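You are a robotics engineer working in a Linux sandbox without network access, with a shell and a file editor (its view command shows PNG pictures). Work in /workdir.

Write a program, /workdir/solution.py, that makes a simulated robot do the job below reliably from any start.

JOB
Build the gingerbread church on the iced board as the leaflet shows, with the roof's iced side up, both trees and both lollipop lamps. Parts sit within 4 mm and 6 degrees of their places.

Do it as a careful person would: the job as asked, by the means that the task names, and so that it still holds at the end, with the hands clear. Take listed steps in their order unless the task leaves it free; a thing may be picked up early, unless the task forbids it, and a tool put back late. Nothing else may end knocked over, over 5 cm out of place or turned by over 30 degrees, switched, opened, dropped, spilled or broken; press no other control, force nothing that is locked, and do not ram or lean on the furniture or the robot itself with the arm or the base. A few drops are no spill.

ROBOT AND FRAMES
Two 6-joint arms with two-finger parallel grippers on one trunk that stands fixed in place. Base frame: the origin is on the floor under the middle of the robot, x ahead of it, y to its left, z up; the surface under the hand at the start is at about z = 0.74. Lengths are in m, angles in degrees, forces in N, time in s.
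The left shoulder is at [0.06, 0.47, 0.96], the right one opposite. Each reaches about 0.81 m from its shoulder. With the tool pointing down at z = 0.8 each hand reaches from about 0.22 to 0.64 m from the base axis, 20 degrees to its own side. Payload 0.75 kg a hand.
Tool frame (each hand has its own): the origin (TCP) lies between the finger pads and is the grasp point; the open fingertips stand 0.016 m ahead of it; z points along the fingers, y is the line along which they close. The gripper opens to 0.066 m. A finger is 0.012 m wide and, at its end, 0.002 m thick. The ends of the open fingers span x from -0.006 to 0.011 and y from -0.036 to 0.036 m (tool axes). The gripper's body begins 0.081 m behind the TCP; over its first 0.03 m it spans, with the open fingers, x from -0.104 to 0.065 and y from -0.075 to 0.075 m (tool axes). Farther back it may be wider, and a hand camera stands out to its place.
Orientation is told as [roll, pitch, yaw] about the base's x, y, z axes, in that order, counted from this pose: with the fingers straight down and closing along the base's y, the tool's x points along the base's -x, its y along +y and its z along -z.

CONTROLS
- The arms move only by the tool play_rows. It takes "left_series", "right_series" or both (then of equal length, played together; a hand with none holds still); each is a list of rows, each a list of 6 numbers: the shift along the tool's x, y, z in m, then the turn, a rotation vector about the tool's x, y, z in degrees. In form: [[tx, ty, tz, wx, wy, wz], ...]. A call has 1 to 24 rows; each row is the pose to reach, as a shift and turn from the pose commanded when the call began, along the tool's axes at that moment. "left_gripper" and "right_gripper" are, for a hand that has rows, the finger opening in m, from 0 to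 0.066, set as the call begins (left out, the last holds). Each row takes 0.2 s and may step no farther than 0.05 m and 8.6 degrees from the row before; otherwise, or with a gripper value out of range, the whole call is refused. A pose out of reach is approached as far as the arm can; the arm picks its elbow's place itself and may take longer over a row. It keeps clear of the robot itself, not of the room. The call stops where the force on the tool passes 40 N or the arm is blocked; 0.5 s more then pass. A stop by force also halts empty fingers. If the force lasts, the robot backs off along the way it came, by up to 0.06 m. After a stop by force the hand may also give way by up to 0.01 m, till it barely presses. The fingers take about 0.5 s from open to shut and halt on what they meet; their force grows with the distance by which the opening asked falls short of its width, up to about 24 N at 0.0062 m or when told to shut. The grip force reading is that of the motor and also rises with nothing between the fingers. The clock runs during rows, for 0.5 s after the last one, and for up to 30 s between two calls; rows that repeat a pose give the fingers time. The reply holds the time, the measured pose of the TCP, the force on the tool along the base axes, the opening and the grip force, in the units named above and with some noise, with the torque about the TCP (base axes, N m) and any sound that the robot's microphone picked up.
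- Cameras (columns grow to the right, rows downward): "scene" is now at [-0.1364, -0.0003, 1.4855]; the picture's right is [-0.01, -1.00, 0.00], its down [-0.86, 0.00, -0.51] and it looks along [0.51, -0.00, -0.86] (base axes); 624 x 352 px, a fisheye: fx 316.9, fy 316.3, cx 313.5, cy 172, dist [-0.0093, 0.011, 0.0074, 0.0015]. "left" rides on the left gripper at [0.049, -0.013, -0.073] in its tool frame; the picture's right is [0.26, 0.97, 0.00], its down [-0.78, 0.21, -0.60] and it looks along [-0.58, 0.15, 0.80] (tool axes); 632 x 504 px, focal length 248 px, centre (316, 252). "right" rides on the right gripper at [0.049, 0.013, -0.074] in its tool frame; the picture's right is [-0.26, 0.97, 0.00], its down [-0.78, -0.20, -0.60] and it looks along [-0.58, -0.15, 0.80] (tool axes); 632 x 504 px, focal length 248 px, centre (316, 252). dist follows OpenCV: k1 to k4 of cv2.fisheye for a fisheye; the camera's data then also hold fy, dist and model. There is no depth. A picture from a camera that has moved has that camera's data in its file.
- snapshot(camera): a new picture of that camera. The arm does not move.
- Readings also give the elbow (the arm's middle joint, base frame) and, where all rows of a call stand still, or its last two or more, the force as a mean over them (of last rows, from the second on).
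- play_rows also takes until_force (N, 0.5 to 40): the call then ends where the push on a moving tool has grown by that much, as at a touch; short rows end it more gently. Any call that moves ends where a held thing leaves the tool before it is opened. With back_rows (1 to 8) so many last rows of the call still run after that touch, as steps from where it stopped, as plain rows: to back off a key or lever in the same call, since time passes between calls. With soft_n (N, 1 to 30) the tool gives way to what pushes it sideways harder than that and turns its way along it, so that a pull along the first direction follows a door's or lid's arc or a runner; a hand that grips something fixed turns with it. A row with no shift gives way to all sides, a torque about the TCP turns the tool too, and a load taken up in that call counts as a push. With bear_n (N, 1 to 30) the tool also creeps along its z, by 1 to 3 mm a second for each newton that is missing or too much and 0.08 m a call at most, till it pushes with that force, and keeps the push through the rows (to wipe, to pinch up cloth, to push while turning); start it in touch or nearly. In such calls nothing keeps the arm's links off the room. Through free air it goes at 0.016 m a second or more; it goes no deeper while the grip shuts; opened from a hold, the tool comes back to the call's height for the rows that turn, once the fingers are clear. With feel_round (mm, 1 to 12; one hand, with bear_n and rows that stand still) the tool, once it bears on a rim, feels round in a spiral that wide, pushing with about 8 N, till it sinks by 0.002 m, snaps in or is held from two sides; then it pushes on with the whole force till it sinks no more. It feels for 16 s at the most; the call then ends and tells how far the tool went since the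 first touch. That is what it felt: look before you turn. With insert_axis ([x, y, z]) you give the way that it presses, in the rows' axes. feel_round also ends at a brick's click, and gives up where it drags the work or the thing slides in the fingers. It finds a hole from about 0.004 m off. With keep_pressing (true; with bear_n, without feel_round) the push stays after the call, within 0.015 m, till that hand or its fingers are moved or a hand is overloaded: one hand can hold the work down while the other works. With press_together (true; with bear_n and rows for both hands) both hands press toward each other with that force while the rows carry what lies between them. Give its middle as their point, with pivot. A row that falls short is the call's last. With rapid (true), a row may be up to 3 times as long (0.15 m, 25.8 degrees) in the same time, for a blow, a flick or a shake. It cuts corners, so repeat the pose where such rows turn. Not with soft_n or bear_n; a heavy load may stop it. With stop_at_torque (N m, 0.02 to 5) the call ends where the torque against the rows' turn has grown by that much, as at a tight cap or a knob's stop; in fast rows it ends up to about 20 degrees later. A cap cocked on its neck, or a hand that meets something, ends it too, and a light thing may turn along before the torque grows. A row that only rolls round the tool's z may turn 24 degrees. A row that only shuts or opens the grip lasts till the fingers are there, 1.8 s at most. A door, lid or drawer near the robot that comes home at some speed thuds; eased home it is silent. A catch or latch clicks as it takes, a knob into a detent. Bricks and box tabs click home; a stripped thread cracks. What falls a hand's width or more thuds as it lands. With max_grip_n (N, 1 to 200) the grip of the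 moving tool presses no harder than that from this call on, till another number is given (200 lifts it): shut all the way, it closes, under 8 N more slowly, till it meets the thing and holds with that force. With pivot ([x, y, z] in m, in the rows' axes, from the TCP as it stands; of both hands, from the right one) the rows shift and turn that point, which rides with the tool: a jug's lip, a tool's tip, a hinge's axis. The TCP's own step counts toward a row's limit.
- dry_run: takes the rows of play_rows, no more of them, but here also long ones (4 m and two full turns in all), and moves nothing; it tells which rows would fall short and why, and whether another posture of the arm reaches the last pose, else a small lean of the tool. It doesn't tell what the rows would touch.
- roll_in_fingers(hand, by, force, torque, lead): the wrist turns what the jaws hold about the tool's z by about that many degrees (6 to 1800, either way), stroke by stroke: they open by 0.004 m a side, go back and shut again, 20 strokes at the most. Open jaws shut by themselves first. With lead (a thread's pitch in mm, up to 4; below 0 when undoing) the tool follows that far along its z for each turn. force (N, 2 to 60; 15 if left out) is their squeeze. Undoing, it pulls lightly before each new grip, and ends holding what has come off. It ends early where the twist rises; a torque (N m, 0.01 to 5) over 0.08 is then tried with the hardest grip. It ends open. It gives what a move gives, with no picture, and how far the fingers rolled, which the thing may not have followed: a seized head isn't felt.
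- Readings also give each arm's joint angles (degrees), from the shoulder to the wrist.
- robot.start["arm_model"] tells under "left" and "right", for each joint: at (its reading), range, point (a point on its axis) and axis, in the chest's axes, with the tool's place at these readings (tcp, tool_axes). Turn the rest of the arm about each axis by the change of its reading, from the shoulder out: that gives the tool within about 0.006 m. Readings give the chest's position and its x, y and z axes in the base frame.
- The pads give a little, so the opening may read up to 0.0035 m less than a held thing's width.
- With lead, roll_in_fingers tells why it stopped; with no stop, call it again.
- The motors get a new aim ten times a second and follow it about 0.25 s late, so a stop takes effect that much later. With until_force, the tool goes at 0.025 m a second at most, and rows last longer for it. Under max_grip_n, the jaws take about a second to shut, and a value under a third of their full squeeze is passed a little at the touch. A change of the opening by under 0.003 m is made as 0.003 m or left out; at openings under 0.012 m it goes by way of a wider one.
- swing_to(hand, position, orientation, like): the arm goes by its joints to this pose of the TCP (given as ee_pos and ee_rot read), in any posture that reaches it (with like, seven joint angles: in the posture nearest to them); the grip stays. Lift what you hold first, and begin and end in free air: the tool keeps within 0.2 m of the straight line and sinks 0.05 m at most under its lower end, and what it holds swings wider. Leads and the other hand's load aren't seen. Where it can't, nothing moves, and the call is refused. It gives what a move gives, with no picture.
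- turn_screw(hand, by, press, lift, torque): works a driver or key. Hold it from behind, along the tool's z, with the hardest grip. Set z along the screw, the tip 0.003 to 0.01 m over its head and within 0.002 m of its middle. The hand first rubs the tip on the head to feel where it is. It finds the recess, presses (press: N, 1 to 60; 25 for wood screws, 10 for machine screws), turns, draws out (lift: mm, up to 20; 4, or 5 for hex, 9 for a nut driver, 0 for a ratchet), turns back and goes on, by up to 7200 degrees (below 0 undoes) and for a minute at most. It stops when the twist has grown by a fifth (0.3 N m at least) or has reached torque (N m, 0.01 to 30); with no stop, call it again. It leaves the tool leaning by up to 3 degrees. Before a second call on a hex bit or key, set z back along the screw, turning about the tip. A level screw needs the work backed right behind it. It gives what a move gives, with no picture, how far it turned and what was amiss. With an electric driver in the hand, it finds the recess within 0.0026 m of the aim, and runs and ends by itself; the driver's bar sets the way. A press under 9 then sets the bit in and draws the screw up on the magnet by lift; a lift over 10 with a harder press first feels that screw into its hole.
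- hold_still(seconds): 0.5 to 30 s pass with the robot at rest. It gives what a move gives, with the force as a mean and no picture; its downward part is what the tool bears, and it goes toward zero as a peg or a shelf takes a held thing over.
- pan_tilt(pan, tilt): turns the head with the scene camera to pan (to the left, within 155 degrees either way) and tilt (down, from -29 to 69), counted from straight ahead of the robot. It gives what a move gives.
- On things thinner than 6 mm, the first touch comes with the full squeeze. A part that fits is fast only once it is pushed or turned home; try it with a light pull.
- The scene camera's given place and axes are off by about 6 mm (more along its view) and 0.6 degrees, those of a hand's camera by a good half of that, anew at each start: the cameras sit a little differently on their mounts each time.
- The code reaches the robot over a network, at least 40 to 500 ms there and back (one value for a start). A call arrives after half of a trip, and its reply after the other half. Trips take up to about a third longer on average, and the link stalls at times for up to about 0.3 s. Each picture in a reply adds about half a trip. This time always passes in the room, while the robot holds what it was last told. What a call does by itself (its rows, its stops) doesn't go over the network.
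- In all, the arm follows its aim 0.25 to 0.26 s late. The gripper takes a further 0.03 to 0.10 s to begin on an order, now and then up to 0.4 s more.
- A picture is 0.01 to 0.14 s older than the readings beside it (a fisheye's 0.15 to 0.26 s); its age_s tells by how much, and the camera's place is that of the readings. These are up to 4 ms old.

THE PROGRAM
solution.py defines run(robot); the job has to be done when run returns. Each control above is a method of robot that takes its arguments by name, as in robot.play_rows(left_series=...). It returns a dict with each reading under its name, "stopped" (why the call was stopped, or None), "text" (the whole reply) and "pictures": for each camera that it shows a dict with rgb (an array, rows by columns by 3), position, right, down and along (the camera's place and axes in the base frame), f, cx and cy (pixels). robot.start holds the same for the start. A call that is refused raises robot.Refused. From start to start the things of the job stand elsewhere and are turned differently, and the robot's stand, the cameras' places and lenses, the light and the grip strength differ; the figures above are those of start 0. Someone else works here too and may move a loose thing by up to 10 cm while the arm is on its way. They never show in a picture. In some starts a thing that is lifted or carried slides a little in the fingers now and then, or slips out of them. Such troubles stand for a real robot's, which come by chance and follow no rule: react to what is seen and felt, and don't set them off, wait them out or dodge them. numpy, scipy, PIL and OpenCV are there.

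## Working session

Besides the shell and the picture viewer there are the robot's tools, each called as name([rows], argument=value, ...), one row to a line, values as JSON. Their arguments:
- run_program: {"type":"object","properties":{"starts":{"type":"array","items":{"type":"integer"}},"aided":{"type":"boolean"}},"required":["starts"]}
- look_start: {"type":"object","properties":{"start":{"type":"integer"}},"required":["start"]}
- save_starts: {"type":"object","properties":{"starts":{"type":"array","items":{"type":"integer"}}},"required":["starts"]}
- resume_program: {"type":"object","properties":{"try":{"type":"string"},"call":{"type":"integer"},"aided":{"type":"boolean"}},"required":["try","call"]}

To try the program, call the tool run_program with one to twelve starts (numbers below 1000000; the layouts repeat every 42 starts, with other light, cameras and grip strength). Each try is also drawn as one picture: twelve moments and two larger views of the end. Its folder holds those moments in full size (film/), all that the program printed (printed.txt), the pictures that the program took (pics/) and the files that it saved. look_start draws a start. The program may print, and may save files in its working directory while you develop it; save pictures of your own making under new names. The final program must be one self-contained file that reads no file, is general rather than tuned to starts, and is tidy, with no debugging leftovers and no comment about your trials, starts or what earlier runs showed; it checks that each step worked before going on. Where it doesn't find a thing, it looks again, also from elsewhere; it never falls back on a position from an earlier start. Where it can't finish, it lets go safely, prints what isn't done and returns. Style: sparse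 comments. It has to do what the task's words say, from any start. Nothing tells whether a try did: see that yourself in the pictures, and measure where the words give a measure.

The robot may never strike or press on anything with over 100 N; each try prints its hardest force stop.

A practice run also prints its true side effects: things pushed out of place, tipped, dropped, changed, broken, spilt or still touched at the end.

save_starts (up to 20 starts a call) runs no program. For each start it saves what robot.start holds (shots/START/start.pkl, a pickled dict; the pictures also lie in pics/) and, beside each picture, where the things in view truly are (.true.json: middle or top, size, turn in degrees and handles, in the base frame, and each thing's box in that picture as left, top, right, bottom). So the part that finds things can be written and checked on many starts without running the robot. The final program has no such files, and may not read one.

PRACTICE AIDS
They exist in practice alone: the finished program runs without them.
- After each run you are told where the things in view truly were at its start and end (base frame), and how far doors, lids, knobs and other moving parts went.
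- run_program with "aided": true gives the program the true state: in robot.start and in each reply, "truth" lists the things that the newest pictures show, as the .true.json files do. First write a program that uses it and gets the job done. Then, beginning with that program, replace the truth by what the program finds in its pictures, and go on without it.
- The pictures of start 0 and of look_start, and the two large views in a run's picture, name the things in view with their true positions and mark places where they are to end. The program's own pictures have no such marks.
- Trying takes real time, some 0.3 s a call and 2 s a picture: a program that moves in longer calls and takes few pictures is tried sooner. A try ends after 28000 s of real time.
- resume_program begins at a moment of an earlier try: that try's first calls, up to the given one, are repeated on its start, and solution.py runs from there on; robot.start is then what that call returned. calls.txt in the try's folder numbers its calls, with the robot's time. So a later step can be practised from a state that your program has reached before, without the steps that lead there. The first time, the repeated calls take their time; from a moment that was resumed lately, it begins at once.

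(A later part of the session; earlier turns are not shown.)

```bash
cd /workdir; mkdir -p tmp; cat > tools.py <<'EOF'
import json,pickle,numpy as np,cv2
def truth(s):
    th={}
    for c in ['scene','left','right']:
        for t in json.load(open(f'shots/{s}/pics/000_{c}.true.json'))['things']:
            th[(t['name'],tuple(t['centre']))]=t
    return [th[k] for k in sorted(th)]
def start(s): return pickle.load(open(f'shots/{s}/start.pkl','rb'))
def save(name,rgb): cv2.imwrite(name,np.ascontiguousarray(rgb[...,::-1]))
def grid(ims,n):
    h=max(i.shape[0] for i in ims);w=max(i.shape[1] for i in ims)
    rows=(len(ims)+n-1)//n
    o=np.zeros((rows*h,n*w,3),np.uint8)
    for k,i in enumerate(ims):
        o[k//n*h:k//n*h+i.shape[0],k%n*w:k%n*w+i.shape[1]]=i
    return o
def label(im,t):
    im=np.ascontiguousarray(im).copy();cv2.putText(im,str(t),(5,20),0,0.6,(0,0,0),3);cv2.putText(im,str(t),(5,20),0,0.6,(255,255,0),1);return im
EOF
python3 -c "
from tools import *
import os
for s in sorted(int(x) for x in os.listdir('shots')):
    T=truth(s)
    g=lambda n:[t for t in T if t['name']==n]
    b=g('iced cake board')[0]
    o=[ (t['name']) for t in T if t['name'] not in ('tower wall','cookie tree half','roof panel','nave wall','gingerbread gable','iced cake board','lollipop')]
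    print(s,'board',b['centre'][:2],b['yaw'],'nave',[(t['centre'][:2],t['yaw']) for t in g('nave wall')][:1],'tw',[(t['centre'][:2],t['yaw']) for t in g('tower wall')][:1],'lol',[(t['centre'],t['yaw'],t['tilt']) for t in g('lollipop')],len(T),o, set(t['tilt'] for t in T if t['name']!='lollipop'))
ims=[label(start(s)['pictures']['scene']['rgb'],s) for s in range(12)]
save('tmp/a.png',grid(ims,3))
"
```

```text
0 board [0.511, 0.036] -91.0 nave [([0.56, 0.23], 0.0)] tw [([0.594, -0.174], 2.0)] lol [([0.306, 0.5, 0.746], 135.0, 83)] 16 [] {0}
1 board [0.439, 0.123] -90.0 nave [([0.51, 0.33], 0.0)] tw [([0.544, -0.266], 0.0)] lol [([0.439, 0.579, 0.749], 52.0, 92)] 16 [] {0}
2 board [0.505, 0.03] -90.0 nave [([0.56, 0.23], 0.0)] tw [([0.6, -0.166], 7.0)] lol [([0.442, 0.216, 0.757], 159.0, 90)] 16 [] {0}
3 board [0.405, 0.03] -90.0 nave [([0.46, 0.23], 0.0)] tw [([0.506, -0.162], 5.0)] lol [([0.267, 0.218, 0.757], -19.0, 90)] 16 [] {0}
4 board [0.512, 0.081] -88.0 nave [([0.56, 0.28], 0.0)] tw [([0.569, -0.186], 0.0)] lol [([0.383, 0.315, 0.757], 96.0, 90)] 16 [] {0}
5 board [0.36, 0.137] 93.0 nave [([0.46, 0.33], 0.0)] tw [([0.474, -0.273], -3.0)] lol [([0.25, 0.33, 0.782], -90.0, 0)] 16 [] {0}
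6 board [0.502, 0.041] -89.0 nave [([0.56, 0.23], 0.0)] tw [([0.571, -0.163], 1.0)] lol [([0.316, 0.172, 0.746], 38.0, 83)] 16 [] {0}
7 board [0.405, 0.13] -90.0 nave [([0.46, 0.33], 0.0)] tw [([0.492, -0.068], 4.0)] lol [([0.282, 0.341, 0.757], 164.0, 90)] 16 [] {0}
8 board [0.497, 0.036] -92.0 nave [([0.56, 0.23], 0.0)] tw [([0.584, -0.369], -2.0)] lol [([0.345, 0.264, 0.757], 82.0, 90)] 16 [] {0}
9 board [0.42, 0.021] -85.0 nave [([0.46, 0.23], 0.0)] tw [([0.47, -0.176], 3.0)] lol [([0.368, 0.221, 0.757], -93.0, 90)] 16 [] {0}
10 board [0.474, 0.139] -90.0 nave [([0.51, 0.33], 0.0)] tw [([0.522, -0.267], 0.0)] lol [([0.323, 0.317, 0.757], -32.0, 90)] 16 [] {0}
11 board [0.517, -0.059] -90.0 nave [([0.56, 0.13], 0.0)] tw [([0.595, -0.47], 0.0)] lol [([0.382, 0.228, 0.757], -55.0, 90)] 16 [] {0}
12 board [0.405, 0.13] -90.0 nave [([0.46, 0.33], 0.0)] tw [([0.467, -0.272], 0.0)] lol [([0.297, 0.302, 0.75], -1.0, 93)] 16 [] {0}
13 board [0.462, 0.029] -91.0 nave [([0.56, 0.23], 0.0)] tw [([0.591, -0.174], 4.0)] lol [([0.338, 0.212, 0.757], -77.0, 90)] 16 [] {0}
14 board [0.459, -0.025] -89.0 nave [([0.51, 0.18], 0.0)] tw [([0.532, -0.215], 1.0)] lol [([0.361, 0.123, 0.749], 100.0, 90)] 16 [] {0}
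15 board [0.435, 0.077] -91.0 nave [([0.51, 0.28], 0.0)] tw [([0.525, -0.119], 5.0)] lol [([0.307, 0.314, 0.757], -75.0, 90)] 16 [] {0}
16 board [0.422, -0.062] -92.0 nave [([0.46, 0.13], 0.0)] tw [([0.495, -0.47], 0.0)] lol [([0.389, 0.391, 0.749], 75.0, 90)] 16 [] {0}
17 board [0.423, 0.229] -86.0 nave [([0.46, 0.43], 0.0)] tw [([0.472, 0.03], 3.0)] lol [([0.247, 0.407, 0.757], 112.0, 90)] 16 [] {0}
18 board [0.386, 0.13] -177.0 nave [([0.46, 0.33], 0.0)] tw [([0.492, -0.072], 2.0)] lol [([0.275, 0.492, 0.757], -114.0, 90)] 16 [] {0}
19 board [0.421, 0.118] -177.0 nave [([0.46, 0.33], 0.0)] tw [([0.511, -0.263], 0.0)] lol [([0.275, 0.368, 0.757], 87.0, 90)] 16 [] {0}
20 board [0.453, 0.106] -4.0 nave [([0.51, 0.33], 0.0)] tw [([0.545, -0.27], 0.0)] lol [([0.286, 0.363, 0.757], 75.0, 90)] 16 [] {0}
21 board [0.405, 0.13] -90.0 nave [([0.46, 0.33], 0.0)] tw [([0.497, -0.061], 1.0)] lol [([0.328, 0.305, 0.751], -155.0, 94)] 16 [] {0}
22 board [0.466, -0.018] -94.0 nave [([0.51, 0.18], 0.0)] tw [([0.532, -0.219], 6.0)] lol [([0.313, 0.179, 0.757], -171.0, 90)] 16 [] {0}
23 board [0.505, 0.23] -90.0 nave [([0.56, 0.43], 0.0)] tw [([0.604, 0.038], 2.0)] lol [([0.438, 0.402, 0.757], 161.0, 90)] 16 [] {0}
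24 board [0.455, 0.08] -90.0 nave [([0.51, 0.28], 0.0)] tw [([0.559, -0.119], 2.0)] lol [([0.394, 0.282, 0.757], 125.0, 90)] 16 [] {0}
25 board [0.392, 0.025] -94.0 nave [([0.46, 0.23], 0.0)] tw [([0.487, -0.172], 3.0)] lol [([0.347, 0.23, 0.757], -171.0, 90)] 16 [] {0}
26 board [0.474, -0.02] -90.0 nave [([0.51, 0.18], 0.0)] tw [([0.54, -0.213], 1.0)] lol [([0.297, 0.205, 0.757], -102.0, 90)] 16 [] {0}
27 board [0.46, 0.077] 173.0 nave [([0.56, 0.28], 0.0)] tw [([0.595, -0.326], 0.0)] lol [([0.368, 0.272, 0.757], 115.0, 90)] 16 [] {0}
28 board [0.489, 0.032] -88.0 nave [([0.51, 0.23], 0.0)] tw [([0.534, -0.166], 2.0)] lol [([0.298, 0.191, 0.751], 145.0, 74)] 16 [] {0}
29 board [0.547, 0.028] -90.0 nave [([0.56, 0.23], 0.0)] tw [([0.582, -0.173], 3.0)] lol [([0.417, 0.21, 0.757], 121.0, 90)] 16 [] {0}
30 board [0.405, 0.08] -90.0 nave [([0.46, 0.28], 0.0)] tw [([0.481, -0.111], 7.0)] lol [([0.287, 0.284, 0.754], -142.0, 83)] 16 [] {0}
31 board [0.444, 0.029] -89.0 nave [([0.51, 0.23], 0.0)] tw [([0.536, -0.168], 5.0)] lol [([0.378, 0.229, 0.757], 163.0, 90)] 16 [] {0}
32 board [0.36, 0.102] -175.0 nave [([0.46, 0.33], 0.0)] tw [([0.495, -0.27], 0.0)] lol [([0.25, 0.298, 0.757], 124.0, 90)] 16 [] {0}
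33 board [0.405, 0.03] -90.0 nave [([0.46, 0.23], 0.0)] tw [([0.498, -0.17], 4.0)] lol [([0.287, 0.247, 0.757], 149.0, 90)] 16 [] {0}
34 board [0.505, 0.03] -90.0 nave [([0.56, 0.23], 0.0)] tw [([0.595, -0.16], 3.0)] lol [([0.379, 0.34, 0.757], 82.0, 90)] 16 [] {0}
35 board [0.409, 0.14] -90.0 nave [([0.46, 0.33], 0.0)] tw [([0.48, -0.258], -1.0)] lol [([0.25, 0.33, 0.782], -90.0, 0)] 16 [] {0}
36 board [0.394, 0.243] -90.0 nave [([0.46, 0.43], 0.0)] tw [([0.495, -0.17], 0.0)] lol [([0.25, 0.43, 0.782], -90.0, 0)] 16 [] {0}
37 board [0.495, 0.026] -178.0 nave [([0.56, 0.23], 0.0)] tw [([0.595, -0.37], 0.0)] lol [([0.446, 0.22, 0.757], 152.0, 90)] 16 [] {0}
38 board [0.505, 0.13] -90.0 nave [([0.56, 0.33], 0.0)] tw [([0.585, -0.061], 6.0)] lol [([0.379, 0.307, 0.757], 89.0, 90)] 16 [] {0}
39 board [0.474, 0.181] -89.0 nave [([0.51, 0.38], 0.0)] tw [([0.53, -0.213], -1.0)] lol [([0.321, 0.38, 0.757], -34.0, 90)] 16 [] {0}
40 board [0.455, 0.08] -90.0 nave [([0.51, 0.28], 0.0)] tw [([0.53, -0.31], 0.0)] lol [([0.3, 0.28, 0.782], -90.0, 0)] 16 [] {0}
41 board [0.505, 0.08] -90.0 nave [([0.56, 0.28], 0.0)] tw [([0.591, -0.11], 3.0)] lol [([0.436, 0.259, 0.751], 3.0, 95)] 16 [] {0}
42 board [0.511, 0.036] -91.0 nave [([0.56, 0.23], 0.0)] tw [([0.594, -0.174], 2.0)] lol [([0.305, 0.5, 0.746], 135.0, 83)] 16 [] {0}
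43 board [0.439, 0.123] -90.0 nave [([0.51, 0.33], 0.0)] tw [([0.544, -0.266], 0.0)] lol [([0.439, 0.579, 0.749], 52.0, 92)] 16 [] {0}
44 board [0.505, 0.03] -90.0 nave [([0.56, 0.23], 0.0)] tw [([0.6, -0.166], 7.0)] lol [([0.442, 0.216, 0.757], 159.0, 90)] 16 [] {0}
45 board [0.405, 0.03] -90.0 nave [([0.46, 0.23], 0.0)] tw [([0.506, -0.162], 5.0)] lol [([0.267, 0.218, 0.757], -19.0, 90)] 16 [] {0}
46 board [0.512, 0.081] -88.0 nave [([0.56, 0.28], 0.0)] tw [([0.569, -0.12], 0.0)] lol [([0.383, 0.315, 0.757], 96.0, 90)] 16 [] {0}
47 board [0.36, 0.137] 93.0 nave [([0.46, 0.33], 0.0)] tw [([0.474, -0.273], -3.0)] lol [([0.25, 0.33, 0.782], -90.0, 0)] 16 [] {0}
48 board [0.502, 0.041] -89.0 nave [([0.56, 0.23], 0.0)] tw [([0.571, -0.163], 1.0)] lol [([0.316, 0.172, 0.746], 38.0, 83)] 16 [] {0}
49 board [0.405, 0.13] -90.0 nave [([0.46, 0.33], 0.0)] tw [([0.492, -0.068], 4.0)] lol [([0.282, 0.341, 0.757], 164.0, 90)] 16 [] {0}
84 board [0.511, 0.036] -91.0 nave [([0.56, 0.23], 0.0)] tw [([0.594, -0.174], 2.0)] lol [([0.305, 0.5, 0.746], 135.0, 83)] 16 [] {0}
85 board [0.439, 0.123] -90.0 nave [([0.51, 0.33], 0.0)] tw [([0.544, -0.266], 0.0)] lol [([0.439, 0.579, 0.749], 52.0, 92)] 16 [] {0}
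86 board [0.505, 0.03] -90.0 nave [([0.56, 0.23], 0.0)] tw [([0.6, -0.166], 7.0)] lol [([0.442, 0.216, 0.757], 159.0, 90)] 16 [] {0}
87 board [0.405, 0.03] -90.0 nave [([0.46, 0.23], 0.0)] tw [([0.506, -0.162], 5.0)] lol [([0.267, 0.218, 0.757], -19.0, 90)] 16 [] {0}
```

View /workdir/tmp/a.png

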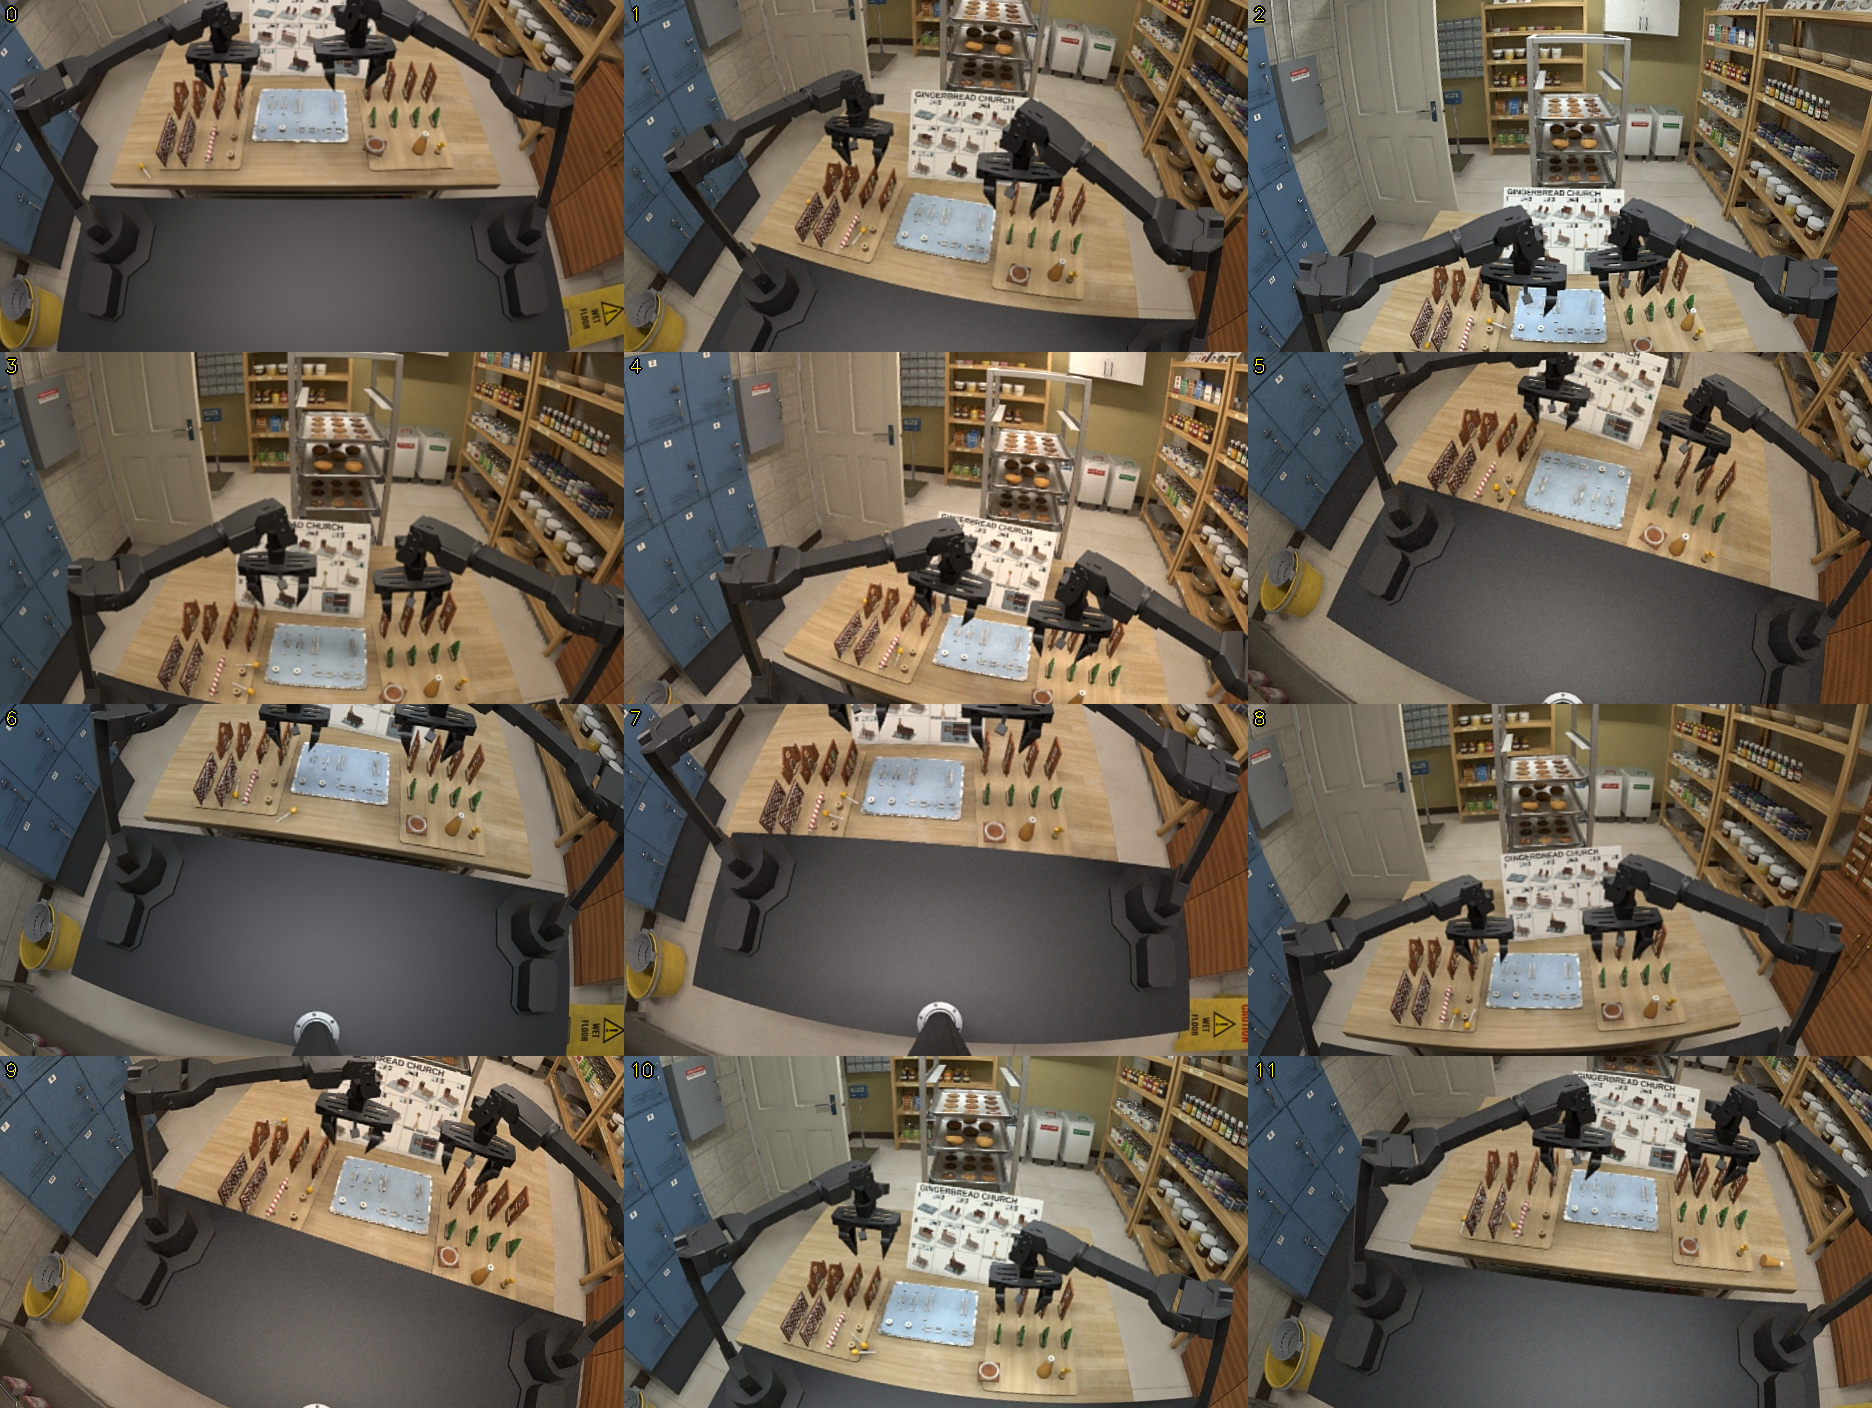

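```bash
cd /workdir; cat > explore_lib.py <<'EOF'
import numpy as np, cv2, pickle
from scipy.spatial.transform import Rotation as Rot
R0=np.diag([-1.,1,-1])
def rpy(r,p,y): return Rot.from_euler('xyz',[r,p,y],degrees=True).as_matrix()@R0
def to_rpy(R): return Rot.from_matrix(R@R0).as_euler('xyz',degrees=True)
class Arm:
    def __init__(s,robot,side):
        s.robot=robot;s.side=side
        s.last=robot.start
        s.p,s.R=s.meas()
    def meas(s):
        return np.array(s.last[s.side+'_ee_pos']),rpy(*s.last[s.side+'_ee_rot'])
    def move(s,p,R,step=0.04,ang=8,hold=0,grip=None,**kw):
        p=np.array(p,float)
        while True:
            d=s.R.T@(p-s.p); w=Rot.from_matrix(s.R.T@R).as_rotvec(degrees=True)
            n=max(1,int(np.ceil(max(np.linalg.norm(d)/step,np.linalg.norm(w)/ang))))
            m=min(n,24-hold)
            rows=[list(map(float,np.r_[d,w]*(i+1)/n)) for i in range(m)]
            rows+= [rows[-1]]*hold
            a={s.side+'_series':rows}
            if grip is not None: a[s.side+'_gripper']=grip
            s.last=s.robot.play_rows(**a,**kw)
            s.p=s.p+s.R@d*m/n; s.R=s.R@Rot.from_rotvec(w*m/n,degrees=True).as_matrix()
            if m==n: return s.last
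EOF
cat explore_lib.py > solution.py; cat >> solution.py <<'EOF'
def run(robot):
    L=Arm(robot,'left');R=Arm(robot,'right')
    r=R.move([0.3,-0.35,1.05],rpy(0,0,0)); print(r['text'], r.keys(), r['pictures'].keys())
    for p,a in [([0.52,0.1,0.98],-30),([0.58,0.12,0.98],-40),([0.58,0.04,0.98],-40),([0.58,-0.04,0.98],-40),([0.6,0.12,0.90],-30),([0.6,0.04,0.90],-30),([0.6,-0.04,0.90],-30)]:
        r=L.move(p,rpy(0,a,0),hold=2); print(r['text'])
        r=robot.snapshot(camera='left'); print(r['text'])
    L.move([0.5,0.05,0.95],rpy(0,0,0))
    for p,a,y in [([0.5,0.03,0.86],20,0),([0.45,0.03,0.84],30,0),([0.5,0.1,0.84],20,0),([0.5,-0.04,0.84],20,0),([0.4,0.2,0.95],20,0),([0.36,0.24,0.87],20,0),([0.36,0.24,0.95],20,0)]:
        r=L.move(p,rpy(0,a,y),hold=2); print(r['text'])
        r=robot.snapshot(camera='left')
    L.move([0.3,0.35,1.05],rpy(0,0,0))
    for p,a,y in [([0.36,-0.25,0.92],20,0),([0.33,-0.3,0.87],0,0),([0.33,-0.18,0.84],0,0),([0.45,-0.1,0.9],0,-60),([0.5,-0.1,0.95],0,-60)]:
        r=R.move(p,rpy(0,a,y),hold=2); print(r['text'])
        r=robot.snapshot(camera='right')
EOF
```

```text
(no output)
```

run_program(starts=[40], aided=true)

```text
start 40: the program ran to its end; ended at 42 s after 41 calls; force stops 0; side effects: none; picture: runs/005_start40/film.png
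truly, at the start (base frame, m): iced cake board middle [0.455, 0.08, 0.751], turned -90.0 degrees; gingerbread gable middle [0.51, 0.48, 0.804], turned 0.0 degrees; nave wall middle [0.51, 0.346, 0.781], turned 0.0 degrees; roof panel middle [0.34, 0.48, 0.785], turned 0.0 degrees; tower wall middle [0.532, -0.11, 0.81], turned 0.0 degrees; tower wall middle [0.531, -0.244, 0.81], turned 0.0 degrees; cookie tree half middle [0.417, -0.109, 0.779], turned 0.0 degrees; cookie tree half middle [0.416, -0.243, 0.785], turned 0.0 degrees; lollipop middle [0.3, 0.28, 0.782], turned -90.0 degrees; gingerbread gable middle [0.51, 0.414, 0.804], turned 0.0 degrees; nave wall middle [0.51, 0.28, 0.781], turned 0.0 degrees; roof panel middle [0.34, 0.414, 0.785], turned 0.0 degrees; tower wall middle [0.531, -0.176, 0.81], turned 0.0 degrees; tower wall middle [0.53, -0.31, 0.81], turned 0.0 degrees; cookie tree half middle [0.416, -0.175, 0.779], turned 0.0 degrees; cookie tree half middle [0.415, -0.309, 0.785], turned 0.0 degrees
truly, at the end (base frame, m): iced cake board middle [0.455, 0.08, 0.751], turned -90.0 degrees; gingerbread gable middle [0.51, 0.48, 0.804], turned 0.0 degrees; nave wall middle [0.51, 0.346, 0.781], turned 0.0 degrees; roof panel middle [0.34, 0.48, 0.785], turned 0.0 degrees; tower wall middle [0.532, -0.11, 0.81], turned 0.0 degrees; tower wall middle [0.531, -0.244, 0.81], turned 0.0 degrees; cookie tree half middle [0.417, -0.109, 0.779], turned 0.0 degrees; cookie tree half middle [0.416, -0.243, 0.785], turned 0.0 degrees; lollipop middle [0.3, 0.28, 0.782], turned -90.0 degrees; gingerbread gable middle [0.51, 0.414, 0.804], turned 0.0 degrees; nave wall middle [0.51, 0.28, 0.781], turned 0.0 degrees; roof panel middle [0.34, 0.414,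 0.785], turned 0.0 degrees; tower wall middle [0.531, -0.176, 0.81], turned 0.0 degrees; tower wall middle [0.53, -0.31, 0.81], turned 0.0 degrees; cookie tree half middle [0.416, -0.175, 0.779], turned 0.0 degrees; cookie tree half middle [0.415, -0.309, 0.785], turned 0.0 degrees
63, 0.5235, 1.0481]
left_ee_rot: [-1.3, -2.2, -0.2]
left_ft_force: [2.9, -0.2, 0.3]
left_mean force: [2.71, -0.29, 0.87]
left_torque: [0.0, 0.07, 0.01]
left_opening: 0.066
left_gripper_force: 0.0
left_joint angles: [-14.9, -25.1, 0.0, 116.9, 1.8, 86.5, -15.2]
left_elbow: [-0.011, 0.451, 1.257]
right_ee_pos: [0.3302, -0.1817, 0.8414]
right_ee_rot: [0.3, 0.1, 0.0]
right_ft_force: [-3.6, -4.4, 0.4]
right_mean force: [-3.33, -3.92, 0.55]
right_torque: [0.11, -0.02, 0.03]
right_opening: 0.066
right_gripper_force: 0.1
right_joint angles: [46.7, 19.4, 0.0, 107.9, 0.4, 52.6, 46.4]
right_elbow: [0.167, -0.3561, 1.2231]
right joints allow a turn about the tool's z of: [120.0, -220.0]
chest position: [-0.0, 0.0001, 0.9597]
chest axes: [[1.0, 0.0, 0.0], [0.0, 1.0, 0.0], [0.0, 0.0, 1.0]]
head pan, tilt: [0.2, 65.3]
clock: 39.8
left_ee_pos: [0.2862, 0.5236, 1.0481]
left_ee_rot: [-1.3, -2.2, -0.2]
left_ft_force: [2.7, -0.1, 1.4]
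left_mean force: [2.25, -0.11, 0.71]
left_torque: [0.04, 0.05, 0.05]
left_opening: 0.066
left_gripper_force: 0.0
left_joint angles: [-14.9, -25.2, 0.0, 116.9, 1.8, 86.5, -15.2]
left_elbow: [-0.011, 0.451, 1.257]
right_ee_pos: [0.4468, -0.0979, 0.902]
right_ee_rot: [-0.3, 0.2, -59.2]
right_ft_force: [-5.5, -4.9, 0.9]
right_mean force: [-5.74, -5.38, -0.15]
right_torque: [-0.12, 0.0, 0.06]
right_opening: 0.066
right_gripper_force: 0.2
right_joint angles: [43.8, 40.7, 0.0, 58.2, 0.3, 81.3, 102.9]
right_elbow: [0.2339, -0.3031, 1.148]
right joints allow a turn about the tool's z of: [70.0, -270.0]
chest position: [-0.0, 0.0001, 0.9597]
chest axes: [[1.0, 0.0, 0.0], [0.0, 1.0, 0.0], [0.0, 0.0, 1.0]]
head pan, tilt: [0.2, 65.3]
clock: 41.5
left_ee_pos: [0.2862, 0.5236, 1.0481]
left_ee_rot: [-1.3, -2.2, -0.2]
left_ft_force: [1.4, -1.6, 0.6]
left_mean force: [1.91, -0.38, 0.04]
left_torque: [0.0, 0.08, 0.07]
left_opening: 0.066
left_gripper_force: 0.0
left_joint angles: [-14.9, -25.2, 0.0, 116.9, 1.8, 86.5, -15.2]
left_elbow: [-0.011, 0.451, 1.257]
right_ee_pos: [0.4974, -0.0985, 0.9516]
right_ee_rot: [-0.3, 0.3, -59.9]
right_ft_force: [-4.2, -3.6, 0.1]
right_mean force: [-4.27, -3.74, 0.1]
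right_torque: [0.03, -0.1, -0.04]
right_opening: 0.066
right_gripper_force: 0.1
right_joint angles: [40.2, 58.2, 0.0, 15.5, 0.4, 106.5, 100.2]
right_elbow: [0.279, -0.285, 1.067]
right joints allow a turn about the tool's z of: [0.0, 0.0]
chest position: [-0.0, 0.0001, 0.9597]
chest axes: [[1.0, 0.0, 0.0], [0.0, 1.0, 0.0], [0.0, 0.0, 1.0]]
head pan, tilt: [0.2, 65.3]
```

```bash
cd /workdir; ls runs/005_start40 runs/005_start40/*/; head -c 5000 runs/005_start40/printed.txt; cat runs/005_start40/calls.txt | cut -c1-200 | head -20
```

```text
runs/005_start40:
calls.txt
film
film.png
pics
printed.txt
solution.py

runs/005_start40/film/:
00_0s.png
01_6s.png
02_6s.png
03_11s.png
04_17s.png
05_22s.png
06_22s.png
07_29s.png
08_35s.png
09_42s.png
10_42s.png
11_42s.png

runs/005_start40/pics/:
000_left.json
000_left.png
000_right.json
000_right.png
000_scene.json
000_scene.png
003_left.json
003_left.png
006_left.json
006_left.png
008_left.json
008_left.png
010_left.json
010_left.png
013_left.json
013_left.png
015_left.json
015_left.png
017_left.json
017_left.png
021_left.json
021_left.png
023_left.json
023_left.png
025_left.json
025_left.png
028_left.json
028_left.png
030_left.json
030_left.png
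032_left.json
032_left.png
035_left.json
035_left.png
038_right.json
038_right.png
041_right.json
041_right.png
043_right.json
043_right.png
045_right.json
045_right.png
048_right.json
048_right.png
clock: 2.2
left_ee_pos: [0.3553, 0.22, 0.9836]
left_ee_rot: [0.6, 0.9, -0.1]
left_ft_force: [0.8, -0.7, 1.5]
left_torque: [0.06, 0.03, 0.04]
left_opening: 0.066
left_gripper_force: 0.1
left_joint angles: [40.2, 7.5, 0.0, 95.3, 0.1, 78.3, 40.1]
left_elbow: [0.135, 0.407, 1.2499]
right_ee_pos: [0.3013, -0.3465, 1.0468]
right_ee_rot: [0.3, 0.2, 0.0]
right_ft_force: [4.0, 2.1, 2.9]
right_torque: [-0.03, 0.05, -0.05]
right_opening: 0.066
right_gripper_force: 0.0
right_joint angles: [26.9, -16.5, 0.0, 109.9, 0.4, 86.7, 26.8]
right_elbow: [0.0349, -0.4831, 1.265]
right joints allow a turn about the tool's z of: [140.0, -200.0]
chest position: [-0.0, 0.0001, 0.9597]
chest axes: [[1.0, 0.0, 0.0], [0.0, 1.0, 0.0], [0.0, 0.0, 1.0]]
head pan, tilt: [0.2, 65.3] dict_keys(['stopped', 'text', 'clock', 'left_ee_pos', 'left_ee_rot', 'left_ft_force', 'left_torque', 'left_opening', 'left_gripper_force', 'left_joint angles', 'left_elbow', 'right_ee_pos', 'right_ee_rot', 'right_ft_force', 'right_torque', 'right_opening', 'right_gripper_force', 'right_joint angles', 'right_elbow', "right joints allow a turn about the tool's z of", 'chest position', 'chest axes', 'head pan, tilt', 'truth', 'pictures']) dict_keys([])
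clock: 4.5
left_ee_pos: [0.5196, 0.1027, 0.9795]
left_ee_rot: [0.4, -29.6, 0.1]
left_ft_force: [-6.5, 7.6, -1.7]
left_mean force: [-5.85, 6.79, -1.54]
left_torque: [-0.01, 0.07, -0.01]
left_opening: 0.066
left_gripper_force: 0.0
left_joint angles: [45.6, 34.0, 0.0, 60.3, -23.0, 66.3, 51.5]
left_elbow: [0.2119, 0.3149, 1.175]
right_ee_pos: [0.3008, -0.347, 1.0466]
right_ee_rot: [0.3, 0.2, 0.2]
right_ft_force: [2.9, 2.5, 2.4]
right_mean force: [3.44, 2.89, 2.06]
right_torque: [-0.08, 0.07, -0.07]
right_opening: 0.066
right_gripper_force: 0.0
right_joint angles: [26.8, -16.6, 0.0, 110.1, 0.4, 86.7, 26.6]
right_elbow: [0.034, -0.4831, 1.265]
left joints allow a turn about the tool's z of: [220.0, -120.0]
chest position: [-0.0, 0.0001, 0.9597]
chest axes: [[1.0, 0.0, 0.0], [0.0, 1.0, 0.0], [0.0, 0.0, 1.0]]
head pan, tilt: [0.2, 65.3]
taken
clock: 6.1
left_ee_pos: [0.577, 0.1209, 0.979]
left_ee_rot: [0.6, -39.3, -0.2]
left_ft_force: [-7.1, 6.0, -1.5]
left_mean force: [-7.31, 6.64, -1.28]
left_torque: [0.03, 0.08, -0.01]
left_opening: 0.066
left_gripper_force: 0.2
left_joint angles: [41.9, 36.6, 0.0, 59.6, -30.7, 56.9, 52.6]
left_elbow: [0.2291, 0.3191, 1.166]
right_ee_pos: [0.3007, -0.347, 1.0465]
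right_ee_rot: [0.3, 0.3, 0.1]
right_ft_force: [3.5, 2.4, 1.6]
right_mean force: [3.31, 2.68, 1.54]
right_torque: [-0.07, 0.05, -0.04]
right_opening: 0.066
right_gripper_force: 0.0
right_joint angles: [26.8, -16.6, 0.0, 110.1, 0.4, 86.6, 26.6]
right_elbow: [0.034, -0.4831, 1.265]
left joints allow a turn about the tool's z of: [220.0, -120.0]
chest position: [-0.0, 0.0001, 0.9597]
chest axes: [[1.0, 0.0, 0.0], [0.0, 1.0, 0.0], [0.0, 0.0, 1.0]]
head pan, tilt: [0.2, 65.3]
taken
clock: 7.9
left_ee_pos: [0.581, 0.0424, 0.9758]
left_ee_rot: [0.1, -39.9, 0.2]
left_ft_force: [2.5, -2.8, -0.9]
left_mean force: [-1.4, 1.61, -0.06]
left_torque: [0.07, -0.06, 0.04]
left_opening: 0.066
left_gripper_force: 0.1
left_joint angles: [47.5, 60.7, 0.0, 15.0, -29.3, 76.9, 47.4]
left_elbow: [0.256, 0.2558, 1.055]
right_ee_pos: [0.3006, -0.3472, 1.0464]
right_ee_rot: [0.3, 0.3, 0.1]
right_ft_force: [3.4, 2.8, 1.8]
right_mean force: [2.93, 2.4, 1.3]
right_torque: [-0.06, 0.06, -0.08]
right_opening: 0.066
right_gripper_force: 0.0
right_joint angles: [26.8, -16.6, 0.0, 110.1, 0.4, 86.6, 26.6]
right_elbow: [0.0338, -0.4831, 1.264]
left joints allow a turn about the tool's z of: [0.0, 0.0]
chest position: [-0.0, 0.0001, 0.9597]
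chest axes: [[1.0, 0.0, 0.0], [0.0, 1.0, 0.0], [0.0, 0.0, 1.0]]
head pan, tilt: [0.2, 65.3]
taken
clock: 8.9
left_ee_pos: [0.5807, 0.0425, 0.9747]
left_ee_rot: [0.3, -39.8, 0.1]
left_ft_force: [2.6, -1.9, 0.2]
left_torque: [0.02, -0.08, 0.03]
left_opening: 0.066
left_gripper_force: 0.0
left_joint angles: [47.5, 60.7, 0.0, 15.2, -29.3, 76.9, 47.4]
left_elbow: [0.256, 0.2558, 1.055]
left hand out of reach, approached as far as the arm can: row 1 (row 1: the arm is stretched; short by 0.027 m and 0.0 degrees)
right_ee_pos: [0.3006, -0.3472, 1.0464]
right_ee_rot: [0.3, 0.3, 0.1]
right_ft_force: [2.7, 2.3, 2.1]
right_torque: [-0.05, 0.01, -0.07]
right_opening: 0.066
right_gripper_force: 0.1
right_joint angles: [26.7, -16.7, 0.0, 110.2, 0.4, 86.6, 26.6]
right_elbow: [0.0338, -0.4831, 1.264]
left joints allow a turn about the tool's z of: [220.0, -130.0]
chest position: [-0.0, 0.0001, 0.9597]
chest axes: [[1.0, 0.0, 0.0], [0.0, 1.0, 0.0], [0.0, 0.0, 1.0]]
head pan, tilt: [0.2, 65.3]
taken
clock: 11.2
left_ee_pos: [0.5935, 0.2006, 0.8824]
left_ee_rot: [0.7, -28.0, -0.1]
left_ft_force: [0.5, -0.6, -3.8]
left_mean force: [3.78, -2.63, -2.41]
left_torque: [0.05, 0.02, 0.07]
left_opening: 0.066
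left_gripper_force: 0.2
left_joint angles: [31.7, 38.6, 0.0, 70.5, -20.0, 48.7, 42.1]
left_elbow: [0.2589, 0.347, 1.1571]
right_ee_pos: [0.3005, -0.3473,1 2.2 s play_rows
2 4.5 s play_rows
3 4.6 s snapshot
4 6.1 s play_rows
5 6.2 s snapshot
6 7.9 s play_rows
7 8.0 s snapshot
8 8.9 s play_rows
9 9.0 s snapshot
10 11.2 s play_rows
11 11.3 s snapshot
12 12.8 s play_rows
13 13.0 s snapshot
14 14.3 s play_rows
15 14.4 s snapshot
16 16.2 s play_rows
17 17.5 s play_rows
18 17.6 s snapshot
19 19.2 s play_rows
20 19.3 s snapshot
```

View /workdir/runs/005_start40/film.png

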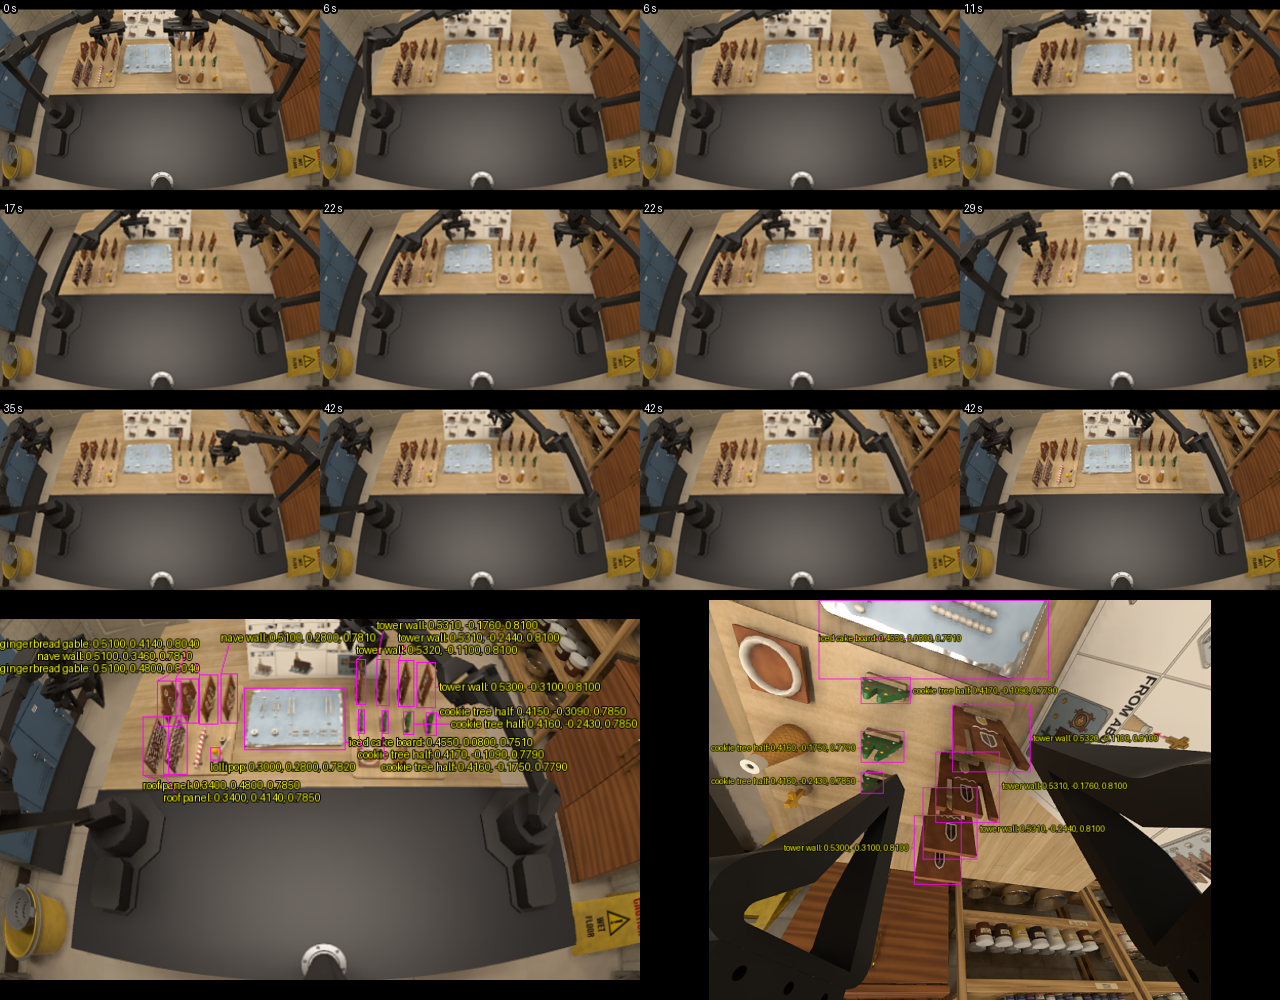

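```bash
cd /workdir; cat >> tools.py <<'EOF'
def load(f): return cv2.imread(f)[...,::-1]
def sheet(files,out,n=3,rot=True,scale=1):
    ims=[]
    for f in files:
        im=load(f)
        if rot and 'scene' not in f: im=im[::-1,::-1]
        if scale!=1: im=cv2.resize(np.ascontiguousarray(im),None,fx=scale,fy=scale,interpolation=cv2.INTER_CUBIC)
        ims.append(label(im,f.split('/')[-1]))
    save(out,grid(ims,n))
EOF
python3 -c "
from tools import *
d='runs/005_start40/pics/'
sheet([d+'%03d_left.png'%i for i in (3,6,8,13,15,17)],'tmp/a.png')
sheet([d+'%03d_left.png'%i for i in (21,23,25,28,30,32)]+[d+'%03d_right.png'%i for i in (38,41,43)],'tmp/b.png')
"
```

```text
(no output)
```

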